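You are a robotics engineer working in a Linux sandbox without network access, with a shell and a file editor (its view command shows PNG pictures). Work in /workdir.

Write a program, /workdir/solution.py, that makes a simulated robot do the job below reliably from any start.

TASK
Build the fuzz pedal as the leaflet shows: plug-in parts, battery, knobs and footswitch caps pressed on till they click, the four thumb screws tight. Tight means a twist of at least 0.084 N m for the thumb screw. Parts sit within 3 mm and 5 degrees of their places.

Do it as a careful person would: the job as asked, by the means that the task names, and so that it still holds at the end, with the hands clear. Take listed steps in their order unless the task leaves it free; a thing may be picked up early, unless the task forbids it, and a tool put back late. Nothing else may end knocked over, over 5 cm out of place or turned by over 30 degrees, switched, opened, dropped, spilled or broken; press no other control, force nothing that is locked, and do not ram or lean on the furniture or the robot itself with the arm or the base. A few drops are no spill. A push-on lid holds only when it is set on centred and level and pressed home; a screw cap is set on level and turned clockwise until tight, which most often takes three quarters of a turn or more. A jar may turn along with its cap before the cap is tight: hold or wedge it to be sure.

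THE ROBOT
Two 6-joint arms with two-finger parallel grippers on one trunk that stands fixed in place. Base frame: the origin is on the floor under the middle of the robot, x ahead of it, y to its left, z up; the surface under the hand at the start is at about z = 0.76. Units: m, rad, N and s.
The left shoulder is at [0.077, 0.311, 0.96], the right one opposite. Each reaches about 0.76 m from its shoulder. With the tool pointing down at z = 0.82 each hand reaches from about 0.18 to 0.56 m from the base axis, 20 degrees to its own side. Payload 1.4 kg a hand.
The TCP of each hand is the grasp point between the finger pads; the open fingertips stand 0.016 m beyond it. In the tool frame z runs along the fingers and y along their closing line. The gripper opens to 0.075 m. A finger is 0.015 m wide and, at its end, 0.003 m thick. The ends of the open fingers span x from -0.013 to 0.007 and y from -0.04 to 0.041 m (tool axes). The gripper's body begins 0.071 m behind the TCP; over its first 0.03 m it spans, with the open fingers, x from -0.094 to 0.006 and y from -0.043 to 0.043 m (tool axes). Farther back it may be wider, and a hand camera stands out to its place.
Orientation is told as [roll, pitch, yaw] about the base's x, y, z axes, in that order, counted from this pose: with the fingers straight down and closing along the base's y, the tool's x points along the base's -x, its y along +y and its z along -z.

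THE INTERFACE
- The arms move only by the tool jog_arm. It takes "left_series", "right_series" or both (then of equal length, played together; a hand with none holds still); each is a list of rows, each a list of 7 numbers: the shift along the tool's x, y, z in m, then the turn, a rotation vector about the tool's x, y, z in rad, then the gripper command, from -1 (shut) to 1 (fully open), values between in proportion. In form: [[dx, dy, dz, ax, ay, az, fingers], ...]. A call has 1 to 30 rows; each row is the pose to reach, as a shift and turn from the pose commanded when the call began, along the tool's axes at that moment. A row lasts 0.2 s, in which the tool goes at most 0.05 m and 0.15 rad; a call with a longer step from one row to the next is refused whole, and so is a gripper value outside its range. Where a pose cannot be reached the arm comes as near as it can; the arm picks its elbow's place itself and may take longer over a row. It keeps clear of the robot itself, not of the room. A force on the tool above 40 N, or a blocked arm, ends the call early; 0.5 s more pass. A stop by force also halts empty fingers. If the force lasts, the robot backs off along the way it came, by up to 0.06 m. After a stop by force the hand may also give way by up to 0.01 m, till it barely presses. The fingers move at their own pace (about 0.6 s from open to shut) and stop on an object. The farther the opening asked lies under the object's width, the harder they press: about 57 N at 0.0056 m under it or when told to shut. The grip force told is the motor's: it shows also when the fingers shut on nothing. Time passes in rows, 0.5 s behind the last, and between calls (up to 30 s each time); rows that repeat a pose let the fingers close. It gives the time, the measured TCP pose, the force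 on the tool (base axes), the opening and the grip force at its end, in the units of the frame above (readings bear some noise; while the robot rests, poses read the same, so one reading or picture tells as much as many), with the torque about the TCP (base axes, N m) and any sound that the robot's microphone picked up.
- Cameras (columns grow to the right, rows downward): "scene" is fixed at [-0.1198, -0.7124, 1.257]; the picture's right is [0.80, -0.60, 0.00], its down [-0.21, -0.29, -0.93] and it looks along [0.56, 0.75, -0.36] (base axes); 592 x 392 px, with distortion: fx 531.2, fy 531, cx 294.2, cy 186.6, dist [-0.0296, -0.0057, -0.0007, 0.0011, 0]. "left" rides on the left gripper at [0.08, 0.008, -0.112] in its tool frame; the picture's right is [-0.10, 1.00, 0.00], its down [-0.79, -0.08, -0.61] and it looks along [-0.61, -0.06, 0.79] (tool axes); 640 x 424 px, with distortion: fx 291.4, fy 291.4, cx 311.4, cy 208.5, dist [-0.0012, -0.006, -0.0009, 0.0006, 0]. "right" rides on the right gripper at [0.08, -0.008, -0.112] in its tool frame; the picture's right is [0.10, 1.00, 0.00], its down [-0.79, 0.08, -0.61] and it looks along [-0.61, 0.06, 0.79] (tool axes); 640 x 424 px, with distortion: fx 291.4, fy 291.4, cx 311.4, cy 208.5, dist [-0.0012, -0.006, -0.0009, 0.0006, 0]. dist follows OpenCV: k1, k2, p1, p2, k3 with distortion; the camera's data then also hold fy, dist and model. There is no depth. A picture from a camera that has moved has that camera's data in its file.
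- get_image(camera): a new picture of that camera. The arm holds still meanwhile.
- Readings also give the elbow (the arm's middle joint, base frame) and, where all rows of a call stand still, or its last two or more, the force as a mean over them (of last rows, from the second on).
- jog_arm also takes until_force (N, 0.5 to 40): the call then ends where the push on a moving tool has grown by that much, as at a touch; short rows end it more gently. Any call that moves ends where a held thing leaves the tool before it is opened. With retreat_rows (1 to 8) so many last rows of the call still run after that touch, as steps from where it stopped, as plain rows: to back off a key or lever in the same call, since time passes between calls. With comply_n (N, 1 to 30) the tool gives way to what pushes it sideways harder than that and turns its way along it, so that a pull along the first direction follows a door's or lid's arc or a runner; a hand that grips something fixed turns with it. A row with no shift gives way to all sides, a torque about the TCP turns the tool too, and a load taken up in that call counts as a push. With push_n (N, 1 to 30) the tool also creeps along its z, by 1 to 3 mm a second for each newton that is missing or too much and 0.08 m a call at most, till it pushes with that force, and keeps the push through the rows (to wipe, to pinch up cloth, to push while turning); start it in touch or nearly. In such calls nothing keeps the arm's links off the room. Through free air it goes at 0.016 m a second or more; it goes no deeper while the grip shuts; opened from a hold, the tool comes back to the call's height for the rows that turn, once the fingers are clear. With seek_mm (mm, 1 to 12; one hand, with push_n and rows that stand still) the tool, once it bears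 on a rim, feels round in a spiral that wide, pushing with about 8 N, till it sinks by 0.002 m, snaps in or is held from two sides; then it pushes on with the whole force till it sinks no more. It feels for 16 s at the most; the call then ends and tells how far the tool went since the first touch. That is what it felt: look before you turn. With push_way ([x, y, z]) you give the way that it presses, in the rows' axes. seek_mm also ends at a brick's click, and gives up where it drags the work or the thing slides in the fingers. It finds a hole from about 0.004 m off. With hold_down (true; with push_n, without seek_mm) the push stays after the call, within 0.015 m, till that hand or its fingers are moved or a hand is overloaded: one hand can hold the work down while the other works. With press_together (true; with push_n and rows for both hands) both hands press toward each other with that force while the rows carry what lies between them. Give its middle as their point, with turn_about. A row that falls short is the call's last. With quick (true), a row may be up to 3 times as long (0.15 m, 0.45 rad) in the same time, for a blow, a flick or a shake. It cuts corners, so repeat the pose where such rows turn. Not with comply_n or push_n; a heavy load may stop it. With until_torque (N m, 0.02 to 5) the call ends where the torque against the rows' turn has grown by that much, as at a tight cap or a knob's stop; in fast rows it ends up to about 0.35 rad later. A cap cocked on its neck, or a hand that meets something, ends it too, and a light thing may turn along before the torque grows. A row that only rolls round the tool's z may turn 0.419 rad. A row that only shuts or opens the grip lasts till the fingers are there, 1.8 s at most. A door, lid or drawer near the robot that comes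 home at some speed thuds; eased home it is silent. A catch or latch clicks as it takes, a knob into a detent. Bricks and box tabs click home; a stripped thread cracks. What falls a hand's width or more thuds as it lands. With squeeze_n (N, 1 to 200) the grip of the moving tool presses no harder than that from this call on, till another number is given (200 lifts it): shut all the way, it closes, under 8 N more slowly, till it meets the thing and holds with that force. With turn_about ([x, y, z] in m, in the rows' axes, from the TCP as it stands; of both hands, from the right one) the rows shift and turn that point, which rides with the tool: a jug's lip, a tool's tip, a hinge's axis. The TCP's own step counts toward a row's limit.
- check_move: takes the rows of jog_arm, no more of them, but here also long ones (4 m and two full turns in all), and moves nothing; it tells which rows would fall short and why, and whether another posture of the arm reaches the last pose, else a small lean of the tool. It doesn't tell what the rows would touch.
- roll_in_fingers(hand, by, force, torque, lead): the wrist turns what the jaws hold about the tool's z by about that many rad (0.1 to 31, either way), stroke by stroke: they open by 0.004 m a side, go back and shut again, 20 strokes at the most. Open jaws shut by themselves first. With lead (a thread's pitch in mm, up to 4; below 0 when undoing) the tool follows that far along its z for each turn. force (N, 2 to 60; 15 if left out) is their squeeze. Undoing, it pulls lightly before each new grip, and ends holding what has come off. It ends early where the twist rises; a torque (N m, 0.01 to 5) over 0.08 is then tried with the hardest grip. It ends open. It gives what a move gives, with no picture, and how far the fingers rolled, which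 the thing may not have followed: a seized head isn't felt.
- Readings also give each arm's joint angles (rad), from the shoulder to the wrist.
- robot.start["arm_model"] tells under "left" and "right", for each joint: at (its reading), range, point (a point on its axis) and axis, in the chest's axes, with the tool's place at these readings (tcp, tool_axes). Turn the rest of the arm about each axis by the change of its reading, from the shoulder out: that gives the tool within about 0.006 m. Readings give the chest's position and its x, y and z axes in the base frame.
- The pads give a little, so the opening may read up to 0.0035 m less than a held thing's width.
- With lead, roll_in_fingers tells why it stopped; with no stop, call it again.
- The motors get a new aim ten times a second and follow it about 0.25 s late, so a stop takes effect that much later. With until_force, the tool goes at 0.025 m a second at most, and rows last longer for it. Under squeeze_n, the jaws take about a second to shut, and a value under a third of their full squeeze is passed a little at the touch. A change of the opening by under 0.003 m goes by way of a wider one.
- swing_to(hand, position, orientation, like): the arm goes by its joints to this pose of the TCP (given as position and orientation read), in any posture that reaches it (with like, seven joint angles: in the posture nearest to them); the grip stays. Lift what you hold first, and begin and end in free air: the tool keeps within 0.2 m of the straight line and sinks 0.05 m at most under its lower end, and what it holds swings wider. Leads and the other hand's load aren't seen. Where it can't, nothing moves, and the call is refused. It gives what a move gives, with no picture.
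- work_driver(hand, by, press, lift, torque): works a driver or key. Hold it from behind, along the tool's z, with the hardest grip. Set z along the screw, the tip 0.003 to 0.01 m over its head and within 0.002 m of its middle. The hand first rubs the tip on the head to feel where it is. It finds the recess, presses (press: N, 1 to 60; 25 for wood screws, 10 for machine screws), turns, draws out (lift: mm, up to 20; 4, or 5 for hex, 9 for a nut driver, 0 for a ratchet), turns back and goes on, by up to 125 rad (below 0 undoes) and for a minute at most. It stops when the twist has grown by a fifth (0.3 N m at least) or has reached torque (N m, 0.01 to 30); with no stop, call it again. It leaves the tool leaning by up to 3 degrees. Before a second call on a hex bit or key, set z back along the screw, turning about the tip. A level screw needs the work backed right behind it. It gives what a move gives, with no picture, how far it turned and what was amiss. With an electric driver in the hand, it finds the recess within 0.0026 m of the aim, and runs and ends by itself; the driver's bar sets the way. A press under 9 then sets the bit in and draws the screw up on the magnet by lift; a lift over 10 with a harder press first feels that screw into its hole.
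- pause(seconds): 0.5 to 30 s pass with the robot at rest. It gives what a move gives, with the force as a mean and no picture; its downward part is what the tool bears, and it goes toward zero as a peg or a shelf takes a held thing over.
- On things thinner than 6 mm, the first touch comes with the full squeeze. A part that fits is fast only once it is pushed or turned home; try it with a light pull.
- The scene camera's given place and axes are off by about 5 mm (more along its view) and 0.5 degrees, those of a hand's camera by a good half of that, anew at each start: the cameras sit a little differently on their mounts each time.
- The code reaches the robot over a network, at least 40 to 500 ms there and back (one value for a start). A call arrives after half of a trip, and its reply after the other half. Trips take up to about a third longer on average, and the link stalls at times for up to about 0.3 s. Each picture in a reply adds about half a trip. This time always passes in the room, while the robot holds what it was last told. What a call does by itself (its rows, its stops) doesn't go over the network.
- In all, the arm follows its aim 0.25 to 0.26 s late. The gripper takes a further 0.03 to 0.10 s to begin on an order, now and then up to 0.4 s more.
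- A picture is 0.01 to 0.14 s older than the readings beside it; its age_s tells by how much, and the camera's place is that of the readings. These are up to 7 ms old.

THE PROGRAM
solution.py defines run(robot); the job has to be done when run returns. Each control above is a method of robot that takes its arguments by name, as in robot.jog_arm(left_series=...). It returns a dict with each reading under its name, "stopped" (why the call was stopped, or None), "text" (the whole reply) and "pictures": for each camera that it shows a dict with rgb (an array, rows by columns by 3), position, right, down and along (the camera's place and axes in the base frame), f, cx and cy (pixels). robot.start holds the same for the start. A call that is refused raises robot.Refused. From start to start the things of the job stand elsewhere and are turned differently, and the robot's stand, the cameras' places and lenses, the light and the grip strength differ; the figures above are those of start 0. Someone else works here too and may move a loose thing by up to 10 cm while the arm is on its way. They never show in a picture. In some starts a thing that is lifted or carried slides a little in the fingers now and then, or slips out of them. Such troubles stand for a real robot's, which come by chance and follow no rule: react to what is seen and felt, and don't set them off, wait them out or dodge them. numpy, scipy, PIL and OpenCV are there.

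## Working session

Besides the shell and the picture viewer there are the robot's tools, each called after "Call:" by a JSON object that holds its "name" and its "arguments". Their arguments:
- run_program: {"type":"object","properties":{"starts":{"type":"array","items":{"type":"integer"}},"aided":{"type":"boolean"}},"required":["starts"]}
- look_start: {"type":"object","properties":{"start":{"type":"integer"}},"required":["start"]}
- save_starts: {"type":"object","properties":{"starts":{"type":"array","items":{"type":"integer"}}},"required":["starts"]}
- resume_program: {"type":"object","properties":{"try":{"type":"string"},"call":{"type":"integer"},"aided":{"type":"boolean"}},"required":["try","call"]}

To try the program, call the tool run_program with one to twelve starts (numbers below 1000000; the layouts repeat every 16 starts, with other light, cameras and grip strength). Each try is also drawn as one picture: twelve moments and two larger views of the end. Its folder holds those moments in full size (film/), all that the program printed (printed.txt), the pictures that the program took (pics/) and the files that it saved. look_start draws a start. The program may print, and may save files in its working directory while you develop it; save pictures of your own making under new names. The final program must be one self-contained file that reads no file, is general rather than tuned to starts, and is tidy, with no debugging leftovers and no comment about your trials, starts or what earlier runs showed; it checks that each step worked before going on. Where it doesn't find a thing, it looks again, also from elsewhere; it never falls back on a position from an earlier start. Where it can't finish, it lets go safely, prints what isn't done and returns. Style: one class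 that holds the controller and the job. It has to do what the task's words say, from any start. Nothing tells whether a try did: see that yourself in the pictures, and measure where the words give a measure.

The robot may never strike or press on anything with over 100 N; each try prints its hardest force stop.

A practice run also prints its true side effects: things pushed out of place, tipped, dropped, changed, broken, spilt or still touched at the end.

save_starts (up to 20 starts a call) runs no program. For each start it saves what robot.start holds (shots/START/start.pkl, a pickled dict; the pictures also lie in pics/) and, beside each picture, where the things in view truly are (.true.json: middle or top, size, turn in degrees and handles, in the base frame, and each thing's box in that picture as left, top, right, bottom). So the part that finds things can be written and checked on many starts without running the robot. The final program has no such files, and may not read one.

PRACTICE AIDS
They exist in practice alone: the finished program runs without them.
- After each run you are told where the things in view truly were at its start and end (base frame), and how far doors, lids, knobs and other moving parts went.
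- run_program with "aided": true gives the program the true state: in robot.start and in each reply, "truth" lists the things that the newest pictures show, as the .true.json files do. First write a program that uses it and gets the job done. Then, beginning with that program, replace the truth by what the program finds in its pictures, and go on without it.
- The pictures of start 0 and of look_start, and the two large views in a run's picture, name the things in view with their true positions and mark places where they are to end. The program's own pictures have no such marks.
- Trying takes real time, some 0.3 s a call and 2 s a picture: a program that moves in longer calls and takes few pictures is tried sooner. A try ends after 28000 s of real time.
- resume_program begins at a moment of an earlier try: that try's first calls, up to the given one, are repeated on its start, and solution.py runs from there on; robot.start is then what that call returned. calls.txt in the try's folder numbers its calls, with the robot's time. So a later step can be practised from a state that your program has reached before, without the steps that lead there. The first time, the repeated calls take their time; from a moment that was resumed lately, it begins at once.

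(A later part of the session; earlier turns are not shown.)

```bash
cd /workdir; cat src/f_move.py src/g_handle.py; cat dev/runner.py dev/x3.py dev/x4.py dev/t16.py dev/build.py dev/ed.py dev/last.py
```

```text
    # ------------------------------------------------------------ moving
    # Goals are true poses of the tool. Each motor is sent past its goal by a lead, which its friction eats up.

    def reading_at(self, hand, pose):
        true = joints_for(hand.arm, pose)
        return true - self.joint_errors(hand, true) @ self.estimate[hand.slot]

    def jog(self, hand, commands, opening=None, **options):
        """Sends the motors through these poses, as they read them, and gives the last reply."""
        hand.opening = hand.opening if opening is None else opening
        grip = float(np.clip(2 * hand.opening / WIDEST - 1, -1, 1))
        poses = []
        for start, end in zip([hand.command, *commands], commands):
            step = step_between(start, end)
            count = int(max(np.linalg.norm(step[:3]) / 0.048, np.linalg.norm(step[3:]) / 0.145)) + 1
            poses += list(nudged(start, np.outer(np.arange(1, count + 1) / count, step)))
        while poses:
            chunk, poses = poses[:30], poses[30:]
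            rows = [[*step_between(np.eye(4), inverse(hand.command) @ pose).tolist(), grip] for pose in chunk]
            reply = self.robot.jog_arm(**{hand.side + "_series": rows}, **options)
            self.note(reply)
            hand.command = chunk[-1]
            if reply["stopped"] or "push_n" in options:
                hand.adrift = True
                break
        return reply

    def follow(self, hand, readings, opening=None, least=LEAST_JOINT_STEP, free=True, **options):
        """Leads the joints through these readings; after a move in free air it learns the lead that they needed."""
        commands, here, ways, run = [], hand.joints, np.zeros(6, int), np.zeros(6)
        for reading in readings:
            step = np.where(np.abs(reading - here) > least, reading - here, 0)
            run = np.where(run * step < 0, 0, run) + step
            here, ways = here + step, np.sign(run).astype(int)
            lead = np.choose(ways + 1, [hand.lead[0], hand.lead.mean(0), hand.lead[1]])
            commands.append(tool_pose(hand.arm, here + lead))
        hand.trail = np.where(ways, here - run, hand.joints)
        reply = self.jog(hand, commands + commands[-1:] * 2, opening, **options)
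        if free and not hand.adrift:
            for joint in np.nonzero(np.abs(run) > LEAST_JOINT_STEP)[0]:
                surplus = np.clip(hand.joints[joint] - here[joint], -JOINT_FRICTION[joint], JOINT_FRICTION[joint])
                hand.lead[(ways[joint] + 1) // 2, joint] -= 0.3 * surplus
        return reply

    def glide(self, hand, goal, opening=None, pace=0.012, **options):
        """Takes the tool straight to the goal, by that much a row."""
        step = step_between(hand.pose, goal)
        count = int(max(np.linalg.norm(step[:3]) / pace, np.linalg.norm(step[3:]) / (5 * pace))) + 1
        poses = nudged(hand.pose, np.outer(np.arange(1, count + 1) / count, step))
        return self.follow(hand, [self.reading_at(hand, pose) for pose in poses], opening, **options)

    def settle(self, hand, goal, tolerance, point=None):
        """Brings a point that rides on the tool to where the goal has it, moving as few joints as will do."""
        choices = np.array(list(itertools.product((0.0, 1.0), repeat=6)))
        for attempt in range(7):
            spot = apply(hand.pose, (0, 0, 0) if point is None else point)
            miss = carried(spot - hand.pose[:3, 3]) @ step_between(hand.pose, goal) / tolerance
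            rates = arm_jacobian(hand.arm, hand.true, spot) / tolerance[:, None] * choices[:, None]
            steps = np.linalg.pinv(rates, 1e-3) @ miss
            costs = (np.square(miss - (rates @ steps[..., None])[..., 0]).sum(1)
                     + np.square(rates * LEAST_JOINT_STEP).sum(axis=(1, 2)))
            if np.abs(miss).max() < 1:
                return True
            step = steps[1:][costs[1:].argmin()]
            self.follow(hand, [hand.joints + step], least=1e-5)
        return False

    def bodies(self, hand, pose):
        """The shapes that move with the hand, each with its pose when the tool has this one."""
        riders = [thing for thing in self.things if thing.pose is not None and thing.parent is hand]
        return [(hand.shape, pose)] + [(thing.shape, pose @ thing.local) for thing in riders]

    def lowest(self, hand, pose):
        return min(apply(place, np.vstack(shape.corners))[:, 2].min() for shape, place in self.bodies(hand, pose))

    def raised(self, hand, pose):
        """The pose lifted over everything on the table, and drawn in as far as the arm's reach asks."""
        pose = shifted(pose, UP * max(self.table.pose[2, 3] + HEADROOM - self.lowest(hand, pose), 0))
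        while joints_for(hand.arm, pose)[2] < 0.35:
            pose = shifted(pose, unit((hand.arm.base - pose[:3, 3]) * [1, 1, 0]) * 3 * MM)
        return pose

    def travel(self, hand, goal, opening=None):
        """Takes the tool to the goal by way of free air, once the other hand is out of the way."""
        other = self.right if hand is self.left else self.left
        self.park(other)
        self.fly(hand, goal, opening)

    def fly(self, hand, goal, opening=None):
        """Lifts the tool, sets the fingers up there, crosses over and comes down on the goal."""
        def rise(low, high, shares):
            step = step_between(low, high)
            return [nudged(low, step * share) for share in shares if step[2] > 4 * MM]

        if hand.adrift:
            self.regain(hand)
        start, end = (joints_for(hand.arm, self.raised(hand, pose)) for pose in (hand.pose, goal))
        span = np.linalg.norm(step_between(hand.pose, goal)[:3]) / 0.035
        shares = np.linspace(0, 1, int(max(span, np.abs(end - start).max() / 0.12)) + 2)
        across = [self.raised(hand, tool_pose(hand.arm, start + (end - start) * share)) for share in shares]
        up = rise(hand.pose, across[0], (0.1, 0.3, 0.6, 0.9, 1))
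        down = rise(goal, across[-1], (0.9, 0.6, 0.35, 0.15, 0.05)) + [goal]
        legs = [(up + across + down, None)] if opening in (None, hand.opening) else [(up, None), (across + down, opening)]
        for poses, width in legs:
            if poses and self.follow(hand, [self.reading_at(hand, pose) for pose in poses], width)["stopped"]:
                raise Setback(f"the {hand.side} arm was stopped on its way")

    def regain(self, hand):
        """After a call that moved the tool by itself: tells the motors afresh where it is to be."""
        read = hand.read
        angles = Rotation.from_matrix(read[:3, :3] @ TOOL_DOWN).as_euler("xyz")
        self.note(self.robot.swing_to(hand=hand.side, position=read[:3, 3].tolist(), orientation=angles.tolist(), like=hand.motors))
        hand.command, hand.adrift = read, False

    def relax(self, hand, opening=None):
        """Takes the load off the joints where they are."""
        return self.follow(hand, [hand.joints], opening)

    def push(self, hand, point, forces):
        """Leans on the point, where the tool is in touch, with each of these forces in turn."""
        give = arm_jacobian(hand.arm, hand.true, point)[:3].T / JOINT_STIFFNESS[:, None]
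        return self.jog(hand, [tool_pose(hand.arm, hand.joints + hand.lead.mean(0) + give @ force) for force in forces])

    def park(self, hand):
        rest = frame(hand.arm.base + (0.24, np.sign(hand.arm.base[1]) * 0.1, 0), TOOL_DOWN)
        if np.linalg.norm(rest[:3, 3] - hand.pose[:3, 3]) > 0.1:
            self.fly(hand, rest)

    def viewpoint(self, hand, point, bearing=0.0, distance=0.16, lean=0.0):
        """A pose in free air from which the camera sees the point between the fingers, turned by the bearing."""
        azimuth = np.arctan2(*(point - hand.arm.base)[1::-1])
        for lean in np.arange(lean, 46 * DEG, 2 * DEG):
            rotation = leaning(azimuth, lean) @ about_z(-bearing)
            sight = rotation @ SIGHT_LINE
            pose = frame(point - sight * distance - rotation @ hand.mount[:3, 3], rotation)
            pose = shifted(pose, sight * max(self.table.pose[2, 3] + HEADROOM - self.lowest(hand, pose), 0) / sight[2])
            if joint_room(hand.arm, joints_for(hand.arm, pose)) > 0.06:
                return pose
        return self.raised(hand, pose)

    # ------------------------------------------------------------ planning

    def height_maps(self, left_out=None):
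        """The heights of what stands on the table, widened and raised by each of the margins."""
        heights = np.full(MAP_SIZE, self.table.pose[2, 3], np.float32)
        solids = [apply(thing.pose, corners) for thing in self.others(left_out) if thing.parent.name != "hand"
                  for corners in thing.shape.corners]
        for points in sorted(solids, key=lambda each: each[:, 2].max()):
            outline = cv2.convexHull(((points[:, 1::-1] - MAP_CORNER[::-1]) / MM * 8).astype(np.int32))
            cv2.fillConvexPoly(heights, outline, float(points[:, 2].max()), shift=3)
        discs = [np.hypot(*np.mgrid[-7:8, -7:8]) <= side for side, _ in MARGINS]
        return np.array([cv2.dilate(heights, disc.astype(np.uint8)) + below * MM for disc, (_, below) in zip(discs, MARGINS)])

    def rate(self, hand, tools, openings, maps):
        """How well the arm can hold each of these poses of the tool; minus infinity where it cannot."""
        def gaps(poses, points, margins):
            x, y, z = np.moveaxis(poses[:, :3].astype(np.float32) @ np.c_[points, np.ones(len(points))].T.astype(np.float32), 1, 0)
            rows, columns = (np.clip((each - start) / MM + 0.5, 0, size - 1).astype(np.int32)
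                             for each, start, size in zip((x, y), MAP_CORNER, MAP_SIZE))
            return [z - maps[margin, rows, columns] for margin in margins]

        room = joint_room(hand.arm, joints_for(hand.arm, tools))
        lean = np.arccos(np.clip(-tools[:, 2, 2], -1, 1)) / DEG
        scores = np.where(room > 0.07, np.minimum(room / 0.3, 1) - np.abs(tools[:, 2, 1]) * 3 - np.square(lean / 60), -np.inf)
        openings = np.broadcast_to(openings, scores.shape)
        for opening in np.unique(openings):
            solids = gripper_shape(round(opening / MM)).corners + [apply(hand.camera.local, hand.camera.shape.corners[0])]
            points = np.vstack([lattice(corners, spacing * MM) for corners, spacing in zip(solids, (12, 12, 4, 7, 4, 7, 12))])
            margins = np.digitize(-points[:, 2], (2 * MM, 50 * MM))
            for share in (slice(None, None, 23), slice(None)):
                chosen = np.nonzero((openings == opening) & (scores > -np.inf))[0]
                for index in np.array_split(chosen, len(chosen) // 1500 + 1):
                    needed, wanted = gaps(tools[index], points[share], (margins[share], margins[share] + 1))
                    scores[index[(needed < 0).any(1)]] = -np.inf
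                    if share.step is None:
                        scores[index] += sum(0.3 * (wanted[:, margins == each] > 0).all(1) for each in range(3))
        return scores

    def rate_places(self, hand, grips, chosen, places, maps, room):
        """For each of a thing's places and each chosen grip, how well the hand holds it there, with that room to open."""
        scores = np.full((len(places), len(grips.widths)), -np.inf)
        tools = (np.array(places)[:, None] @ grips.poses[chosen]).reshape(-1, 4, 4)
        if len(tools):
            openings = np.tile(np.minimum(grips.widths[chosen] + room, WIDEST), len(places))
            scores[:, chosen] = self.rate(hand, tools, openings, maps).reshape(len(places), -1)
        return scores

    def free_spot(self, hand, maps, radius):
        """A bare patch of the table within easy reach."""
        side = np.sign(hand.arm.base[1])
        spots = np.array(list(itertools.product(np.arange(0.3, 0.43, 0.01), side * np.arange(0.05, 0.4, 0.01))))
        bare = cv2.distanceTransform((maps[0] < self.table.pose[2, 3] + 2 * MM).astype(np.uint8), cv2.DIST_L2, 3) * MM
        room = bare[tuple(((spots - MAP_CORNER) / MM).astype(int).T)] - radius
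        return spots[np.argmax(np.minimum(room, 0.07) * 3 - np.linalg.norm(spots - (0.37, side * 0.2), axis=1))]

    def plan(self, hand, thing, places, allowed=True):
        """A grip with which the thing can be taken to one of the places, or else to a rest on the way there."""
        grips, maps = grips_for(thing.name), self.height_maps(thing)
        taking = self.rate_places(hand, grips, slice(None), [thing.pose], self.height_maps(), 9 * MM)[0] + grips.firmness
        if not np.isfinite(taking).any():
            raise Setback(f"the {thing.name} lies where it cannot be gripped")
        scores = taking + self.rate_places(hand, grips, np.isfinite(taking) & allowed, places, maps, 5 * MM)
        direct = np.isfinite(scores).any()
        if not direct:
            some = np.arange(len(taking)) % (len(places) // 4 + 1) == 0
            leaving = self.rate_places(hand, grips, some & allowed, places, maps, 5 * MM).max(0) + grips.firmness
            spot = self.free_spot(hand, maps, thing.shape.reach)
            turns = [about_z(yaw * DEG) for yaw in range(0, 360, 15)]
            turns += [] if thing.name in DECKS else [each for each in resting_turns(thing.name) if abs(each[2, 2]) < 0.5]
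            places = [frame((*spot, self.table.pose[2, 3] - (thing.shape.skin @ each[2]).min()), each) for each in turns]
            onward = (leaving + self.rate_places(hand, grips, np.isfinite(leaving), places, maps, 9 * MM)).max(1)
            onward = np.maximum(onward, [place[2, 2] - 10 for place in places])
            scores = taking + self.rate_places(hand, grips, np.isfinite(taking), places, maps, 5 * MM) + onward[:, None]
        if not np.isfinite(scores).any():
            raise Setback(f"no grip takes the {thing.name} where it is to go")
        place, index = np.unravel_index(scores.argmax(), scores.shape)
        return Record(tool=grips.poses[index], width=grips.widths[index], contact=grips.contacts[index],
                      direct=direct, choice=place, place=places[place])

    def viewpoints(self, hand, thing, count, pose=None):
        """Poses of the tool from which its camera sees the thing well, each from another side."""
        pose = thing.pose if pose is None else pose
        point = apply(pose, thing.shape.middle)
        bearings, leans, distances, dips = np.reshape(np.meshgrid(
            np.arange(-90, 91, 15) * DEG, np.arange(0, 41, 8) * DEG, np.arange(0.13, 0.25, 0.015) + thing.shape.reach / 2, (0, 0.35)), (4, -1))
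        rotations = leaning(np.arctan2(*(point - hand.arm.base)[1::-1]) + 0 * leans, leans) @ about_z(-bearings)
        sights = (rotations @ about_y(dips) @ SIGHT_LINE)
        eyes = point - sights * distances[:, None]
        tools = frame(eyes - rotations @ hand.mount[:3, 3], rotations)
        usable = np.isfinite(self.rate(hand, shifted(tools, -12 * MM * UP), WIDEST, self.height_maps()))
        tools, eyes, sights, worth = tools[usable], eyes[usable], sights[usable], 1 / distances[usable]
        points = apply(pose, thing.shape.skin[::len(thing.shape.skin) // 20 + 1])
        for other in self.others(thing):
            back = inverse(other.pose)
            if np.linalg.norm(apply(other.pose, other.shape.middle) - point) < other.shape.reach + 0.06:
                worth *= [1.02 - hidden_by(other.shape, apply(back, points), eye).mean() for eye in apply(back, eyes)]
        chosen = []
        for _ in range(min(count, len(tools))):
            chosen.append(np.argmax(worth * (0.4 - sights[:, 2])))
            worth *= ramp(np.linalg.norm(sights - sights[chosen[-1]], axis=1), 0, 0.9)
        return sorted(tools[chosen], key=lambda tool: np.linalg.norm(step_between(hand.pose, tool)[3:]))

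    # ------------------------------------------------------------ handling

    def inspect(self, hand, thing, count=3):
        """Looks at a small loose thing from close by and works out afresh how it rests; tells whether it is there."""
        point, taken = apply(thing.pose, thing.shape.middle), 0
        for tool in self.viewpoints(hand, thing, count):
            self.travel(hand, tool, WIDEST)
            self.look(hand)
            taken += 1
        views = self.views[len(self.views) - taken:]
        fits = self.candidates(thing, views, point[:2], (0.012, 0.012))
        thing.fits = fits
        if not fits:
            return False
        self.put(thing, self.table, fits[0].pose, fits[0].doubt + doubt(5, 0.3, 0, 20))
        self.take_in(views[-1], thing, fits[0])
        return True

    def grip(self, hand, thing, grip):
        """Closes the fingers on the thing."""
        opening = min(grip.width + 9 * MM, WIDEST)
        tool = thing.pose @ grip.tool
        rise = apply(thing.pose, grip.contact)[2] + 16 * MM - apply(tool, (0, 0, FINGER_END * MM))[2]
        self.travel(hand, shifted(tool, UP * rise), opening)
        thing.seen = self.look(hand, thing)
        self.settle(hand, shifted(thing.pose @ grip.tool, UP * rise), np.r_[[MM] * 2, 3 * MM, [2 * DEG] * 3])
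        self.glide(hand, shifted(thing.pose @ grip.tool, UP * MM), pace=0.004)
        self.settle(hand, thing.pose @ grip.tool, np.r_[[0.6 * MM] * 3, [1.5 * DEG] * 3], apply(inverse(grip.tool), grip.contact))
        self.jog(hand, [hand.command], 0.0)
        if not -4.5 * MM < hand.width - grip.width < 2.5 * MM:
            raise Setback(f"the fingers did not close on the {thing.name}")
        local = inverse(hand.pose) @ thing.pose
        closing, contact = local[:3, :3] @ grip.tool[:3, 1], apply(local, grip.contact)
        if not HANDLES[thing.name][0][2]:
            closing = unit(np.array([0, 1, 0]) - local[1, 2] * local[:3, 2])
        local = frame(contact * [1, 0, 1], turn(np.cross(closing, (0, 1, 0))) @ local[:3, :3]) @ frame(-grip.contact)
        self.put(thing, hand, hand.pose @ local, np.diag(np.square([0.5 * MM, 0.3 * MM, 0.5 * MM, DEG, 2.5 * DEG, DEG])), grip.contact)
        hand.held = thing

    def hold_over(self, hand, base, place, rise):
        """The tool's pose that has the held thing that high over its place on the base."""
        return shifted(base.pose @ place, UP * rise) @ inverse(hand.held.local)

    def miss(self, thing, base, place):
        return step_between(base.pose @ place, thing.pose)

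    def let_go(self, hand, base):
        """Opens the fingers a little and lifts them clear; the thing now rides on the base."""
        thing = hand.held
        self.relax(hand)
        self.attach(thing, base)
        self.loosen(thing, doubt(0.7, 1, 2, 2))
        hand.held = None
        self.relax(hand, min(hand.width + 7 * MM, WIDEST))
        self.glide(hand, shifted(hand.pose, UP * 0.02), pace=0.005)
"""dev harness: logs every call, saves overlays, checkpoints; solution.py = few lines that call main(robot, experiment)."""
import sys,os,pickle,time,traceback,shutil
os.environ.setdefault('OMP_NUM_THREADS','1'); os.environ.setdefault('OPENBLAS_NUM_THREADS','1')
sys.path.insert(0,'/workdir/dev')
from vis import *
cv2.setNumThreads(1)
class Logged:
    def __init__(s,robot,n0=0):
        s._r=robot; s.start=robot.start; s.Refused=robot.Refused; s.n=n0; s.f=open('calls.pkl','wb'); s.last=robot.start; s.truth={}
        pickle.dump(('start',{},pack(robot.start)),s.f); s.f.flush()
    def __getattr__(s,name):
        fn=getattr(s._r,name)
        def call(**kw):
            try: r=fn(**kw)
            except s.Refused as e:
                pickle.dump((name,kw,str(e)),s.f); s.f.flush(); s.n+=1; raise
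            s.n+=1; pickle.dump((name,kw,pack(r)),s.f); s.f.flush()
            if 'clock' in r: s.last=r
            return r
        return call
def pack(r):
    r=dict(r); r['pictures']={k:{**p,'rgb':cv2.imencode('.png',p['rgb'],[cv2.IMWRITE_PNG_COMPRESSION,1])[1]} for k,p in (r.get('pictures') or {}).items()}; return r
def unpack(r):
    if isinstance(r,str): return r
    r=dict(r); r['pictures']={k:{**p,'rgb':cv2.imdecode(p['rgb'],1)} for k,p in r['pictures'].items()}; return r
def read_calls(d):
    out=[]
    with open(d+'/calls.pkl','rb') as f:
        while True:
            try: out.append(pickle.load(f))
            except (EOFError,pickle.UnpicklingError): return out
class Done(BaseException): pass
class Replay:
    class Refused(Exception): pass
    def __init__(s,d):
        s.calls=read_calls(d); s.start=unpack(s.calls[0][2]); s.n=0; s.last=s.start
    def __getattr__(s,name):
        def call(**kw):
            s.n+=1
            if s.n>=len(s.calls): raise Done('end of log')
            nm,k,r=s.calls[s.n]
            if nm!=name: raise Done(f'diverged at {s.n}: {name} instead of {nm}')
            if isinstance(r,str): raise s.Refused(r)
            r=unpack(r)
            if 'clock' in r: s.last=r
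            return r
        return call
def extra_text(r):
    import re
    keep=[l for l in r['text'].split('\n') if not re.match(r'(clock|(left|right)_(position|orientation|ft_|width|gripper_f|joint|elbow)|chest|(left|right) joints allow|truth)',l)]
    return ' | '.join(keep)[:600]
def survey(b,h,hook=None):
    if not hasattr(b,'T'): b.T={n:b.add(n) for n in DECKS}
    T=b.T; s=1 if h is b.left else -1; n,n2=('board','parts tray') if s>0 else ('panel','panel tray')
    b.travel(h,frame((0.45,0.2*s,0.955),TOOL_DOWN)); b.look(h); first=b.views[-1]
    ok=b.find_outline(T[n],first,(0.58,0.2*s),(0.1,0.1),np.arange(0,360,7.5)*DEG)
    mid=T[n].pose[:3,3]-((0.055,0,0.012) if s>0 else (0.042,0,0.015))
    for (x,y),bear,dist in (((-0.03,0),0,0.22),((-0.05,0.045),-30,0.17),((0.04,0.045),-25,0.17),((0.05,0),0,0.18),((0.04,-0.045),35,0.17),((-0.05,-0.045),40,0.17),((-0.06,0),0,0.17)):
        b.travel(h,b.viewpoint(h,mid+(x,y,0),bear*DEG,dist)); b.look(h)
    ok2=b.find_outline(T[n2],first,mid[:2],(0.05,0.05),np.arange(-12,13,3)*DEG)
    if hook: hook(b,h)
    b.travel(h,b.viewpoint(h,np.array([0.57,-0.02,0.77]),0,0.22)); b.look(h)
    if T['enclosure'].pose is None: ok3=b.find_outline(T['enclosure'],b.views[-1],(0.55,-0.02),(0.1,0.08),np.arange(-12,13,4)*DEG)
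    else: ok3=b.measure(b.views[-1],T['enclosure']) or print('no lock')
    b.travel(h,b.viewpoint(h,T['enclosure'].pose[:3,3]+(0,0,0.01),40*s*DEG,0.18)); b.look(h)
    if not(ok and ok2 and ok3): print('SURVEY',h.side,ok,ok2,ok3)
def freeze(b,path):
    r=b.robot; b.robot=None; keep={k:b.__dict__.pop(k) for k in list(b.__dict__) if callable(b.__dict__[k])}
    for v in b.views: v.fields={0:v.fields[0]}; v.tints={}
    pickle.dump(b,open(path,'wb')); b.robot=r; b.__dict__.update(keep)
def checkpoint(b,label=''):
    if isinstance(b.robot,Logged): freeze(b,f'ck{b.robot.n}.pkl'); print('CK',b.robot.n,label)
def thaw(path,robot=None):
    b=pickle.load(open(path,'rb')); b.shapes=make_shapes()
    for t in b.things: t.shape=b.shapes[t.name]
    b.robot=robot; return b
def resume(robot,run,n):
    import glob
    return thaw(glob.glob(f'/workdir/runs/{run}*/ck{n}.pkl')[0],Logged(robot,n))
def rerun(exp,run,n0,run0,spy=None):
    """replays a resumed run with the same code"""
    import glob
    r=Replay(glob.glob(f'/workdir/runs/{run}*')[0]); b=thaw(glob.glob(f'/workdir/runs/{run0}*/ck{n0}.pkl')[0],r)
    if spy: spy(b)
    try: exp(b)
    except Done as e: print(e)
    return b
from runner import *
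from t9 import KIT
def show(b,name,things=None,**k):
    cv2.imwrite(name+'.png',overlay(b,b.views[-1],things,**{'scale':1.5,**k}))
def start(robot):
    b=PedalBuilder(Logged(robot)); h=b.left
    def hook(b,h):
        tray=b.T['parts tray' if h is b.left else 'panel tray']
        for n in KIT[h.side]:
            t=b.add(n); c=b.candidates(t,b.views,tray.pose[:2,3],(0.115,0.105))
            if c: b.put(t,b.table,c[0].pose,c[0].doubt+doubt(1,1,0,0))
    survey(b,b.right,hook); survey(b,b.left,hook); checkpoint(b,'surveyed'); return b
def drag(b,h):
    box=b.T['enclosure']; goal=frame((0.33,-0.045,box.pose[2,3]))
    g=b.plan(h,box,[goal]); print('grip',ps(g.tool),g.direct,g.width)
    b.grip(h,box,g); print('width',h.width,box.seen)
    for p in (frame((0.385,*box.pose[1:3,3])),goal):
        b.glide(h,p@inverse(box.local),pace=0.008,free=False); print(ps(box.pose),h.force)
    b.let_go(h,b.table)
    b.put(box,b.table,frame((*box.pose[:2,3],b.table.pose[2,3]),about_z(yaw_of(box.pose))),doubt(3,0.3,0.05,3))
    for tool in b.viewpoints(h,box,2): b.travel(h,tool,WIDEST); print(b.look(h,box),ps(box.pose))
    show(b,'box')
def run(robot):
    b=start(robot); drag(b,b.left); checkpoint(b,'dragged')
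from runner import *
from x3 import show
def m(b,t,base,place): e=b.miss(t,base,place); return f'{e[:3]*1000} {(e[3:]/DEG).round(1)}'
def fit(b,v,t): f=v.fits.get(id(t)); return f'{t.name} s{f.support:.2f} n{f.count} sur{getattr(f,"surprise",0):.1f}' if f else t.name+' unseen'
def take(b,h,t,base,places):
    g=b.plan(h,t,[base.pose@p for p in places]); print('plan',g.direct,'contact',g.contact*1000,'lean',np.arccos(-(t.pose@g.tool)[2,2])/DEG)
    b.grip(h,t,g); print('gripped',h.width,t.seen,fit(b,b.views[-1],t)); show(b,f'pre{b.robot.n}',[t],scale=3,box='auto',pad=60)
    b.glide(h,shifted(h.pose,UP*0.03),pace=0.005); l=t.local; b.look(h,t); print('in hand',fit(b,b.views[-1],t),step_between(l,t.local)*1000); show(b,f'hand{b.robot.n}',[t],scale=3,box='auto',pad=40)
    return places[g.choice]
def hover(b,h,t,base,place,rise,offset=(0,0,0)):
    b.travel(h,b.hold_over(h,base,place,rise+0.01)); 
    for r in (rise+0.003,rise):
        b.look(h,base,t); print('  look',fit(b,b.views[-1],base),fit(b,b.views[-1],t),m(b,t,base,place))
        goal=shifted(b.hold_over(h,base,place,r),offset); b.glide(h,goal,pace=0.004); n=b.robot.n
        ok=b.settle(h,goal,np.r_[0.35*MM,0.35*MM,0.7*MM,DEG,DEG,0.5*DEG if t.name in DECKS else 2*DEG],t.local[:3,3]); print('  settle',ok,b.robot.n-n,m(b,t,base,place))
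    show(b,f'hover{b.robot.n}',[t,base],scale=2.5,box='auto')
def lower(b,h,t,base,place,rises,offset=(0,0,0)):
    for r in rises:
        rep=b.glide(h,shifted(b.hold_over(h,base,place,r*MM),offset),pace=0.002,free=False); print('  lower',r,m(b,t,base,place),h.force,extra_text(rep).split('right_mean')[1][30:])
def press(b,h,t,base,place,fs):
    for f in fs:
        rep=b.push(h,t.pose[:3,3],[-UP*x for x in np.r_[np.linspace(f-5,f,4),f,f]]); print('  press',f,m(b,t,base,place),h.force,extra_text(rep).split('right_mean')[1][20:])
        if 'click' in rep['text']: break
def check(b,h,t,base,place):
    for tool in b.viewpoints(h,t,2): b.travel(h,tool,WIDEST); b.look(h,t); print('  check',fit(b,b.views[-1],t),m(b,t,base,place))
    show(b,f'check{b.robot.n}',[t,base],scale=2.5,box='auto')
def run(robot): exp(resume(robot,'011',56))
def exp(b):
    h=b.left; box,bd=b.T['enclosure'],b.T['board']
    place=take(b,h,bd,box,[frame((0.019,0,0.0103))]); hover(b,h,bd,box,place,0.011); lower(b,h,bd,box,place,(6,2,-2,-5)); press(b,h,bd,box,place,(5,10))
    b.let_go(h,box); check(b,h,bd,box,place); checkpoint(b,'board')
    t=b.known('capacitor')[0]; print(b.inspect(h,t),ps(t.pose),[round(f.merit) for f in t.fits[:5]])
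    place=take(b,h,t,bd,[frame((0.0007,0.031,0),about_z(a*DEG)) for a in range(0,360,15)]); hover(b,h,t,bd,place,0.007); checkpoint(b,'cap over socket')
    lower(b,h,t,bd,place,(4,2,0,-3)); press(b,h,t,bd,place,(5,10,15,20,25,30)); b.let_go(h,bd); check(b,h,t,bd,place); checkpoint(b,'cap in')
from runner import *
import glob
M0=None
for run in ('011','013'):
    calls=read_calls(glob.glob(f'/workdir/runs/{run}*')[0]); last=None
    for i,(n,kw,r) in enumerate(calls):
        if n=='get_image' and kw['camera']=='left' or (n=='start' and M0 is None):
            if n=='start': last=r
            p=r['pictures']['left']; C=frame(p['position'],np.array([p['right'],p['down'],p['along']]).T); M=inverse(PedalBuilder.read_pose(last,'left'))@C
            if M0 is None: M0=M
            if run=='013' or i>40: print(run,i,step_between(M0,M)*1000,last['left_width'],p.get('age_s'),np.round(p['position'],5),last['left_mean force'] if 'left_mean force' in last else '')
        elif n!='get_image': last=r
import glob,os,sys,types
ORDER=['a_geom','b_sight','c_const','c_kit','d_belief','e_find','f_move','g_handle','h_job']
def text(): return ''.join(open(f'/workdir/src/{n}.py').read() for n in ORDER if os.path.exists(f'/workdir/src/{n}.py'))
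def load():
    m=types.ModuleType('prog'); sys.modules['prog']=m
    for_tb=f'/tmp/prog_{os.getpid()}.py'; t=text(); open(for_tb,'w').write(t)
    exec(compile(t,for_tb,'exec'),m.__dict__); return m
if __name__=='__main__': open('/workdir/solution.py','w').write(text())
def sub(p,*pairs):
    p=p if '/' in p else '/workdir/src/'+p+'.py'; s=open(p).read()
    for a,b in zip(pairs[::2],pairs[1::2]):
        assert s.count(a)==1,(s.count(a),a); s=s.replace(a,b)
    open(p,'w').write(s)
def cut(p,start,end,new):
    p=p if '/' in p else '/workdir/src/'+p+'.py'; s=open(p).read()
    assert s.count(start)==1,(s.count(start),start); i=s.index(start); j=s.index(end,i+1) if end else len(s)
    open(p,'w').write(s[:i]+new+s[j:])
# crops of the views kept in a checkpoint around a point: last.py run ck name index count
from runner import *
import glob
b=thaw(glob.glob(f'/workdir/runs/{sys.argv[1]}*/ck{sys.argv[2]}.pkl')[0]); t=b.known(sys.argv[3])[int(sys.argv[4])]; ims=[]; R=float(sys.argv[6]) if len(sys.argv)>6 else 0.025
for v in b.views[-int(sys.argv[5]):]:
    c=apply(t.pose,t.shape.middle); p=project(v,c); r=R*v.focal[0]/np.linalg.norm(c-v.pose[:3,3])
    if inside(v,p): ims.append(overlay(b,v,None,scale=200/r,box=np.r_[p-r,p+r],gam=0.55))
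tile(ims,4,'/workdir/v/e.png')
```

```bash
cd /workdir/dev; cat > t17.py <<'E'
from runner import *
import glob
np.set_printoptions(precision=2,suppress=True,linewidth=200)
rows=[]
for d in sorted(glob.glob('/workdir/runs/00[89]*'))+glob.glob('/workdir/runs/01[13]*'):
    try: calls=read_calls(d)
    except Exception as e: continue
    last=calls[0][2]
    for i,(n,kw,r) in enumerate(calls):
        if isinstance(r,str): continue
        if n=='get_image':
            s=kw['camera']; p=r['pictures'][s]; C=frame(p['position'],np.array([p['right'],p['down'],p['along']]).T); M=inverse(PedalBuilder.read_pose(last,s))@C
            rows.append((d.split('/')[-1],s,i,M,np.array(last[s+'_joint angles']),last[s+'_width'],[k for k in r if k not in('pictures','text','stopped')]))
        else: last=r
print(rows[0][-1])
for run in ('008_start1','008_start2','011_start1','013_start1'):
    for s in ('left',):
        R=[r for r in rows if r[0]==run and r[1]==s]
        for r in R: print(run,r[2],r[3][:3,3]*1000,turn_of(R[0][3][:3,:3].T@r[3][:3,:3])*1000,r[4],r[5])
E
python3 t17.py
```

```text
['taken']
008_start1 2 [  80.27    6.63 -111.18] [-0. -0.  0.] [0.23 0.72 0.   0.92 1.49 1.56 0.23] 0.0752
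008_start1 4 [  80.04    6.45 -110.9 ] [ 0.17 -0.99 -1.45] [0.24 0.94 0.   0.89 1.33 1.54 0.01] 0.0752
008_start1 6 [  79.62    6.67 -110.73] [-0.35 -0.69 -0.79] [ 0.16  0.78  0.    1.18  1.2   1.54 -0.46] 0.0752
008_start1 8 [  80.04    6.36 -111.1 ] [-0.2  -1.16  0.78] [ 0.13  0.97  0.    0.8   1.25  1.54 -0.37] 0.0752
008_start1 10 [  80.31    6.67 -110.94] [-1.05 -0.47 -0.14] [0.21 1.03 0.   0.71 1.24 1.54 0.05] 0.0752
008_start1 12 [  80.77    6.81 -111.26] [ 1.6   0.49 -0.58] [0.31 0.97 0.   0.8  1.18 1.55 0.68] 0.0752
008_start1 14 [  80.9     6.92 -110.92] [ 0.27 -1.48 -0.75] [0.36 0.93 0.   0.9  1.33 1.54 0.76] 0.0752
008_start1 16 [  80.07    6.49 -110.8 ] [-0.26 -0.84  1.15] [0.27 0.79 0.   1.16 1.21 1.54 0.06] 0.0752
008_start1 18 [  79.59    6.47 -110.92] [-0.04 -1.05 -0.03] [0.58 0.95 0.   0.84 1.12 1.54 0.05] 0.0752
008_start1 20 [  80.68    6.64 -110.93] [0.06 0.25 0.22] [0.61 1.01 0.   0.72 1.18 1.55 0.78] 0.0752
008_start2 2 [  78.98    8.82 -110.82] [-0.  0.  0.] [0.23 0.72 0.   0.91 1.49 1.57 0.23] 0.0749
008_start2 4 [  78.94    8.88 -110.81] [ 0.3   0.74 -0.66] [0.28 0.98 0.   0.82 1.4  1.6  0.02] 0.0749
008_start2 6 [  79.82    9.51 -110.78] [-0.44  0.99  0.6 ] [ 0.19  0.82  0.    1.12  1.26  1.6  -0.56] 0.0749
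008_start2 8 [  79.73    9.07 -111.05] [-0.7   0.93 -0.78] [ 0.15  1.02  0.    0.7   1.33  1.59 -0.48] 0.0749
008_start2 10 [  79.17    9.02 -110.71] [-0.15  0.05  0.41] [ 0.24  0.98  0.    0.79  1.21  1.6  -0.02] 0.0749
008_start2 12 [  78.87    8.43 -110.63] [ 0.58  0.29 -1.7 ] [0.34 0.94 0.   0.85 1.16 1.6  0.59] 0.0749
008_start2 14 [  78.41    8.11 -110.94] [ 1.65  0.14 -1.01] [0.38 1.   0.   0.78 1.41 1.59 0.68] 0.0749
008_start2 16 [  79.09    8.9  -111.04] [0.52 0.31 0.5 ] [ 0.3   0.82  0.    1.11  1.26  1.59 -0.02] 0.0749
008_start2 18 [  79.51    9.3  -110.51] [-0.36  1.53 -0.26] [ 0.58  0.92  0.    0.9   1.11  1.59 -0.03] 0.0749
008_start2 20 [  78.66    8.47 -110.7 ] [ 0.71  1.6  -1.23] [0.61 1.01 0.   0.72 1.22 1.6  0.7 ] 0.0749
011_start1 23 [  80.33    6.63 -110.92] [ 0.  0. -0.] [0.23 0.72 0.   0.92 1.48 1.56 0.23] 0.0752
011_start1 25 [  79.92    6.67 -111.22] [ 0.7   0.37 -0.18] [0.25 0.93 0.   0.93 1.31 1.55 0.02] 0.0752
011_start1 27 [  79.52    6.54 -110.87] [0.67 0.25 0.54] [ 0.15  0.76  0.    1.22  1.18  1.55 -0.49] 0.0752
011_start1 29 [  79.27    6.6  -110.95] [ 0.92 -0.01 -0.59] [ 0.12  0.93  0.    0.86  1.22  1.54 -0.39] 0.0752
011_start1 31 [  80.06    6.71 -110.99] [0.71 0.11 0.01] [0.21 1.   0.   0.76 1.21 1.55 0.04] 0.0752
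011_start1 33 [  80.92    6.57 -111.08] [ 0.31 -0.38 -0.59] [0.31 0.95 0.   0.85 1.15 1.55 0.67] 0.0752
011_start1 35 [  81.17    6.6  -110.92] [0.04 0.55 1.69] [0.35 0.91 0.   0.94 1.31 1.54 0.74] 0.0752
011_start1 37 [  80.11    6.55 -111.02] [0.16 0.47 0.2 ] [0.26 0.77 0.   1.19 1.19 1.54 0.04] 0.0752
011_start1 39 [  79.78    6.56 -110.93] [ 0.14  1.52 -0.58] [0.58 0.95 0.   0.86 1.09 1.55 0.04] 0.0752
011_start1 41 [  80.55    6.47 -110.79] [ 0.33  1.12 -0.14] [0.6  0.98 0.   0.78 1.15 1.55 0.77] 0.0752
011_start1 43 [  80.79    6.67 -111.09] [0.74 0.22 0.26] [0.48 1.02 0.   0.95 0.84 1.72 0.49] 0.0116
011_start1 53 [  80.93    6.83 -110.89] [ 1.41  0.82 -0.61] [0.8  0.59 0.   1.77 0.52 1.52 1.28] 0.0752
011_start1 56 [  78.64    8.82 -111.02] [0.39 0.19 0.55] [ 1.05  0.78  0.    1.32  1.06  1.54 -1.36] 0.0752
013_start1 4 [  80.88    6.69 -111.2 ] [-0.  0.  0.] [0.22 0.95 0.   1.1  0.46 1.68 0.21] 0.0201
013_start1 9 [  80.62    6.45 -111.24] [1.82 1.27 0.11] [0.22 0.95 0.   1.07 0.5  1.68 0.21] 0.0109
013_start1 11 [  80.53    6.5  -111.42] [1.56 1.23 0.14] [0.92 0.66 0.   1.7  0.39 2.05 0.89] 0.0109
013_start1 19 [  80.91    6.9  -111.38] [ 1.3   0.05 -0.68] [0.92 0.67 0.   1.71 0.37 2.06 0.89] 0.0109
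013_start1 39 [  80.64    6.87 -110.71] [ 1.43  0.01 -0.43] [0.78 0.67 0.   1.6  0.61 1.53 0.76] 0.075
013_start1 42 [  79.13    8.43 -111.12] [-0.04  0.33  0.67] [ 1.03  0.81  0.    1.24  1.11  1.55 -1.36] 0.075
013_start1 44 [  79.08    7.59 -110.8 ] [ 0.98 -0.67 -0.44] [ 0.37  0.79  0.    1.38  0.99  1.54 -1.07] 0.075
013_start1 46 [  79.47    6.58 -111.33] [ 2.32  0.08 -0.89] [ 0.26  0.4   0.    2.2   0.01  1.6  -0.68] 0.075
013_start1 49 [  80.93    8.49 -111.21] [ 1.85 -0.56  0.35] [ 0.03  0.39  0.    2.27 -0.06  1.46  1.48] 0.075
013_start1 53 [  78.72    7.35 -110.96] [ 0.62 -1.06 -0.04] [ 0.25  0.7   0.    1.46  0.95  1.46 -1.14] 0.0193
013_start1 61 [  78.77    7.3  -110.78] [ 0.82  0.06 -1.17] [ 0.24  0.69  0.    1.44  0.98  1.45 -1.15] 0.0093
013_start1 63 [  79.01    8.2  -110.66] [ 0.51  0.61 -0.78] [ 0.83  0.74  0.    1.45  0.95  1.4  -1.46] 0.0093
013_start1 72 [  79.1     8.5  -111.19] [ 0.59  0.08 -0.34] [ 0.83  0.76  0.    1.46  0.93  1.41 -1.46] 0.0093
013_start1 96 [  79.56    6.91 -110.65] [-0.07  2.1   0.34] [ 0.92  0.45  0.    2.04 -0.02  1.64 -0.39] 0.0751
013_start1 99 [  81.07    6.7  -111.1 ] [ 1.18  0.69 -0.26] [0.59 0.92 0.   1.17 1.06 1.54 1.15] 0.0751
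```

```bash
cd /workdir/dev; cat >> t17.py <<'E'
print('=====')
def fit(R,mode):
    A=[];y=[]
    for r in R:
        Rt=r[7][:3,:3]
        E={'base':Rt.T,'link':about_z(-r[4][6]),'link+':about_z(r[4][6]),'none':np.zeros((3,3))}[mode]
        A.append(np.c_[np.eye(3),E]); y.append(r[3][:3,3]*1000)
    A=np.vstack(A);y=np.hstack(y); x=np.linalg.lstsq(A,y,rcond=1e-3)[0]; return x,np.sqrt(np.mean((A@x-y)**2))
for run in sorted({r[0] for r in rows})[:8]+['start1']:
    for s in ('left','right'):
        R=[r for r in rows if (r[0]==run or run=='start1' and r[0].endswith('start1')) and r[1]==s]
        print(run,s,len(R),*[(m,round(fit(R,m)[1],3)) for m in ('none','base','link','link+')],fit(R,'base')[0])
E
sed -i "s/if k not in('pictures','text','stopped')\]))/if k not in('pictures','text','stopped')],PedalBuilder.read_pose(last,s)))/" t17.py; python3 t17.py | sed -n '/=====/,$p' | sed 's/np.float64//g'
```

```text
=====
008_start0 left 10 ('none', (0.274)) ('base', (0.148)) ('link', (0.184)) ('link+', (0.164)) [  80.17    7.73 -111.32    0.75   -0.86   -0.28]
008_start0 right 10 ('none', (0.212)) ('base', (0.169)) ('link', (0.178)) ('link+', (0.172)) [  79.97   -7.96 -111.84   -0.31    0.62    0.26]
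008_start1 left 10 ('none', (0.28)) ('base', (0.119)) ('link', (0.177)) ('link+', (0.169)) [  79.87    7.78 -111.07   -0.53   -1.19   -0.07]
008_start1 right 10 ('none', (0.203)) ('base', (0.14)) ('link', (0.156)) ('link+', (0.159)) [  80.33   -7.68 -111.35    0.45    0.45    0.82]
008_start2 left 10 ('none', (0.352)) ('base', (0.128)) ('link', (0.191)) ('link+', (0.162)) [  80.16    7.74 -111.44    1.39    0.9    -0.56]
008_start2 right 10 ('none', (0.194)) ('base', (0.147)) ('link', (0.157)) ('link+', (0.162)) [  80.14   -7.72 -111.08   -0.61   -0.34    1.06]
008_start3 left 10 ('none', (0.441)) ('base', (0.158)) ('link', (0.269)) ('link+', (0.236)) [  80.33    7.82 -111.58    1.59   -1.31   -0.72]
008_start3 right 10 ('none', (0.288)) ('base', (0.178)) ('link', (0.219)) ('link+', (0.227)) [  79.9    -8.05 -111.08   -0.77    0.87    1.3 ]
008_start4 left 10 ('none', (0.421)) ('base', (0.207)) ('link', (0.33)) ('link+', (0.281)) [  80.38    7.78 -111.73    1.67    0.9    -0.74]
008_start4 right 10 ('none', (0.234)) ('base', (0.171)) ('link', (0.195)) ('link+', (0.193)) [  80.08   -7.89 -111.71   -0.69   -0.44    0.38]
008_start5 left 10 ('none', (0.332)) ('base', (0.169)) ('link', (0.219)) ('link+', (0.191)) [  80.25    8.01 -111.59   -0.56   -1.37   -0.46]
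008_start5 right 10 ('none', (0.275)) ('base', (0.214)) ('link', (0.218)) ('link+', (0.21)) [  80.07   -7.9  -110.78    0.35    0.67    1.22]
008_start6 left 10 ('none', (0.32)) ('base', (0.16)) ('link', (0.223)) ('link+', (0.218)) [  79.97    7.96 -111.88    0.89    1.06   -0.92]
008_start6 right 10 ('none', (0.241)) ('base', (0.204)) ('link', (0.18)) ('link+', (0.208)) [  80.07   -8.01 -111.55   -0.54   -0.39    0.63]
008_start7 left 10 ('none', (0.35)) ('base', (0.143)) ('link', (0.215)) ('link+', (0.209)) [  80.03    7.98 -111.28    0.67   -1.5    -0.49]
008_start7 right 10 ('none', (0.224)) ('base', (0.18)) ('link', (0.199)) ('link+', (0.199)) [  80.02   -7.61 -110.83   -0.32    0.6     1.27]
start1 left 38 ('none', (0.58)) ('base', (0.156)) ('link', (0.491)) ('link+', (0.27)) [  80.03    7.83 -111.73   -0.31   -1.29   -0.71]
start1 right 20 ('none', (0.223)) ('base', (0.155)) ('link', (0.17)) ('link+', (0.169)) [  80.24   -7.83 -111.48    0.44    0.61    0.63]
```

```bash
cd /workdir/dev; python3 - <<'E'
from ed import *
sub('d_belief','''        self.note_pose(hand, view.read @ inverse(hand.mount))
''','','doubt(2.7, 2.7, 0.22, 0.22)','doubt(3, 3, 0.22, 0.22)')
sub('f_move','''least=LEAST_JOINT_STEP, free=True, **options):
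        """Leads the joints through these readings; after a move in free air it learns the lead that they needed."""
        commands, here, ways, run = [], hand.joints, np.zeros(6, int), np.zeros(6)''','''least=LEAST_JOINT_STEP, learning=0.3, **options):
        """Leads the joints through these readings; after a move in free air it learns the lead that they needed."""
        commands, here, ways, run = [], hand.joints, np.zeros(6, int), np.zeros(6)''',
'''        if free and not hand.adrift:
            for joint in np.nonzero(np.abs(run) > LEAST_JOINT_STEP)[0]:''','''        if not hand.adrift:
            for joint in np.nonzero(np.abs(run) > LEAST_JOINT_STEP / 2)[0]:''',
'-= 0.3 * surplus','-= learning * surplus','self.follow(hand, [hand.joints + step], least=1e-5)','self.follow(hand, [hand.joints + step], least=1e-5, learning=0.7)')
E
sed -i 's/free=False/learning=0/g' x3.py x4.py
cat > x5.py <<'E'
from x4 import *
def run(robot): exp(resume(robot,'013',98))
def exp(b):
    h=b.left; box,bd=b.T['enclosure'],b.T['board']
    t=b.known('capacitor')[0]; print(b.inspect(h,t),ps(t.pose),[round(f.merit) for f in t.fits[:5]])
    place=take(b,h,t,bd,[frame((0.0007,0.031,0),about_z(a*DEG)) for a in range(0,360,15)]); hover(b,h,t,bd,place,0.007); checkpoint(b,'cap over socket')
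    lower(b,h,t,bd,place,(4,2,0,-3))
    if b.miss(t,bd,place)[2]<0.0035: press(b,h,t,bd,place,(5,10,15,20,25,30))
    b.let_go(h,bd); check(b,h,t,bd,place); checkpoint(b,'cap in')
E
cd ..; sed -i 's/from x4/from x5/' solution.py; cat solution.py; cat dev/vis.py; tail -5 runs/013_start1/calls.txt | cut -c1-200
```

```text
import sys
sys.path.insert(0,'/workdir/dev')
from x5 import run
import sys,pickle,time
sys.path.insert(0,'/workdir/dev')
import build
if 'prog' not in sys.modules: build.load()
from prog import *
import prog
np.set_printoptions(linewidth=200,suppress=True,precision=2)
def overlay(b,v,things=None,scale=2,box=None,gam=0.8,extra=(),pad=12):
    things=b.others() if things is None else things
    ms=[seen_marks(v,t.shape,t.pose,b.blockers(v,t,t.pose[:3,3])) for t in things if t.pose is not None]
    ms+=[seen_marks(v,s,p,[]) for s,p in extra]
    if isinstance(box,str):
        px=np.vstack([m.pixels for m in ms]); box=np.r_[np.maximum(px.min(0)-pad,0),np.minimum(px.max(0)+pad,v.size)].astype(int) if len(px) else None
    if box is None: box=(0,0,*v.size)
    ms.append(seen_marks(v,v.gripper,v.pose@v.tool,[]))
    x0,y0,x1,y1=[int(max(0,c)) for c in box]
    im=(255*(np.clip(v.rgb[y0:y1,x0:x1,::-1],0,255)/255)**gam).astype(np.uint8); im=cv2.resize(im,None,fx=scale,fy=scale,interpolation=cv2.INTER_CUBIC)
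    for m in ms:
      for p,n in zip(m.pixels,m.normals):
        c=(p-(x0,y0)+0.5)*scale-0.5; t=n[::-1]*[1,-1]*(1.5 if scale>1.5 else 0.5)
        cv2.line(im,tuple(((c-t)*16).astype(int)),tuple(((c+t)*16).astype(int)),(0,255,255),1,cv2.LINE_AA,4)
    return im[::-1,::-1].copy()
def tile(ims,cols,out='/workdir/v/a.png'):
    rows=[]
    for i in range(0,len(ims),cols):
        r=ims[i:i+cols];H=max(x.shape[0] for x in r); rows.append(np.hstack([np.pad(x,((0,H-x.shape[0]),(0,2),(0,0))) for x in r]))
    W=max(r.shape[1] for r in rows); cv2.imwrite(out,np.vstack([np.pad(r,((0,2),(0,W-r.shape[1]),(0,0))) for r in rows]))
def ps(T): return f'{T[:3,3]*1000} yaw {yaw_of(T)/DEG:.1f} tilt {tilt_of(T)/DEG:.1f}'
def scatter(x,y,c=None,title='',size=(380,300)):
    im=np.full((size[1],size[0],3),255,np.uint8); x=np.array(x,float);y=np.array(y,float); c=np.zeros(len(x)) if c is None else np.array(c,float)
    X=(x-x.min())/(np.ptp(x)+1e-9)*(size[0]-20)+10; Y=size[1]-12-(y-y.min())/(np.ptp(y)+1e-9)*(size[1]-36); cc=(c-c.min())/(np.ptp(c)+1e-9)
    if y.min()<0<y.max(): y0=int(size[1]-12+y.min()/np.ptp(y)*(size[1]-36)); cv2.line(im,(0,y0),(size[0],y0),(200,200,200))
    for a,b_,k in zip(X,Y,cc): cv2.circle(im,(int(a),int(b_)),2,(255*(1-k),0,255*k),-1)
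    cv2.putText(im,f'{title} x {x.min():.3g}..{x.max():.3g} y {y.min():.3g}..{y.max():.3g}',(2,12),0,0.42,(0,0,0),1,cv2.LINE_AA); return im
151 351.4 s jog_arm
152 351.7 s get_image
153 358.8 s jog_arm
154 361.6 s jog_arm
155 361.8 s get_image
```

Call:
{"name": "resume_program", "arguments": {"try": "013_start1", "call": 98}}

```text
start 1: the program ran to its end; ended at 338 s after 45 calls; force stops 0; side effects: none; picture: runs/014_start1/film.png
truly, at the start (base frame, m): circuit board middle [0.618, 0.178, 0.817], turned -90.0 degrees; pedal face panel middle [0.606, -0.218, 0.805], turned -90.0 degrees; transistor middle [0.476, 0.261, 0.793], turned -51.0 degrees; transistor middle [0.52, 0.167, 0.793], turned 82.0 degrees; capacitor middle [0.581, 0.097, 0.795], turned -20.0 degrees; capacitor middle [0.468, 0.217, 0.795], turned 33.0 degrees; amplifier chip middle [0.489, 0.178, 0.792], turned -90.0 degrees; relay middle [0.627, 0.099, 0.794], turned 63.0 degrees; pedal battery middle [0.538, 0.218, 0.795], turned -86.0 degrees; thumb screw middle [0.475, -0.133, 0.795], turned -81.0 degrees; thumb screw middle [0.465, -0.177, 0.795], turned -8.0 degrees; thumb screw middle [0.477, -0.242, 0.796], turned 180.0 degrees; thumb screw middle [0.477, -0.29, 0.796], turned 180.0 degrees; pedal knob middle [0.516, -0.146, 0.794], turned -90.0 degrees; pedal knob middle [0.516, -0.218, 0.794], turned -40.0 degrees; pedal knob middle [0.516, -0.29, 0.794], turned 10.0 degrees
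truly, at the end (base frame, m): circuit board middle [0.368, -0.039, 0.796], turned -88.0 degrees; pedal face panel middle [0.606, -0.218, 0.805], turned -90.0 degrees; transistor middle [0.476, 0.261, 0.793], turned -51.0 degrees; transistor middle [0.52, 0.167, 0.793], turned 82.0 degrees; capacitor middle [0.581, 0.097, 0.795], turned -20.0 degrees; capacitor middle [0.365, -0.009, 0.79], turned -83.0 degrees; amplifier chip middle [0.489, 0.178, 0.792], turned -90.0 degrees; relay middle [0.627, 0.099, 0.794], turned 63.0 degrees; pedal battery middle [0.538, 0.218, 0.795], turned -86.0 degrees; thumb screw middle [0.475, -0.133, 0.795], turned -81.0 degrees; thumb screw middle [0.465, -0.177, 0.795], turned -8.0 degrees; thumb screw middle [0.477, -0.242, 0.796], turned 180.0 degrees; thumb screw middle [0.477, -0.29, 0.796], turned 180.0 degrees; pedal knob middle [0.516, -0.146, 0.794], turned -90.0 degrees; pedal knob middle [0.516, -0.218, 0.794], turned -40.0 degrees; pedal knob middle [0.516, -0.29, 0.794], turned 10.0 degrees
True [472.49 215.44 786.29] yaw -2.0 tilt 0.8 [26, 26, 16, 10, 10]
plan True contact [ 0.    0.   13.15] lean 6.741727700879213
gripped 0.0092 True capacitor s0.79 n39 sur2.9
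in hand capacitor s0.32 n21 sur1.1 [0. 0. 0. 0. 0. 0.]
  look board s0.25 n352 sur15.2 capacitor s0.34 n20 sur1.2 [ 0.57 -2.28 18.17] [-0.3 -0.2  0. ]
  settle True 3 [-0.03 -0.19 10.39] [ 0.2 -0.2  0.6]
  look board s0.30 n311 sur19.9 capacitor s0.30 n20 sur0.9 [-0.24 -0.44 10.49] [ 0.1 -0.2  0.6]
  settle False 7 [ 2.3  -1.77  8.04] [ 0.4 -0.4  2.1]
CK 130 cap over socket
  lower 4 [ 3.23 -2.    8.3 ] [-0.4 -0.7  0.6] [ 2.8 -3.4  1.3] 
  lower 2 [ 2.9  -1.61  6.71] [-0.4 -0.7  0.3] [-1.1  0.7  6. ] 
  lower 0 [ 2.92 -1.62  6.67] [-0.4 -0.7  0.2] [-0.1  0.9  7.4] 
  lower -3 [ 3.16 -1.89  6.17] [-0.5 -0.7  0.3] [-1.3  1.7  7.7] 
  check capacitor s0.69 n38 sur1.9 [ 2.8  -1.52  5.39] [ 0.4  2.  -0.5]
  check capacitor s0.80 n39 sur11.3 [-0.87  1.35  3.7 ] [ 2.2 -1.6 -1.7]
CK 143 cap in
```

```bash
cd /workdir/runs/014_start1; ls; cd ../../dev; python3 - <<'E'
from runner import *
tile([cv2.imread('/workdir/runs/014_start1/hover130.png'),cv2.imread('/workdir/runs/014_start1/check143.png')],2,'/workdir/v/a14.png')
E
```

```text
calls.pkl
calls.txt
check143.png
ck130.pkl
ck143.pkl
film
film.png
hand114.png
hover130.png
pics
pre112.png
printed.txt
solution.py
```

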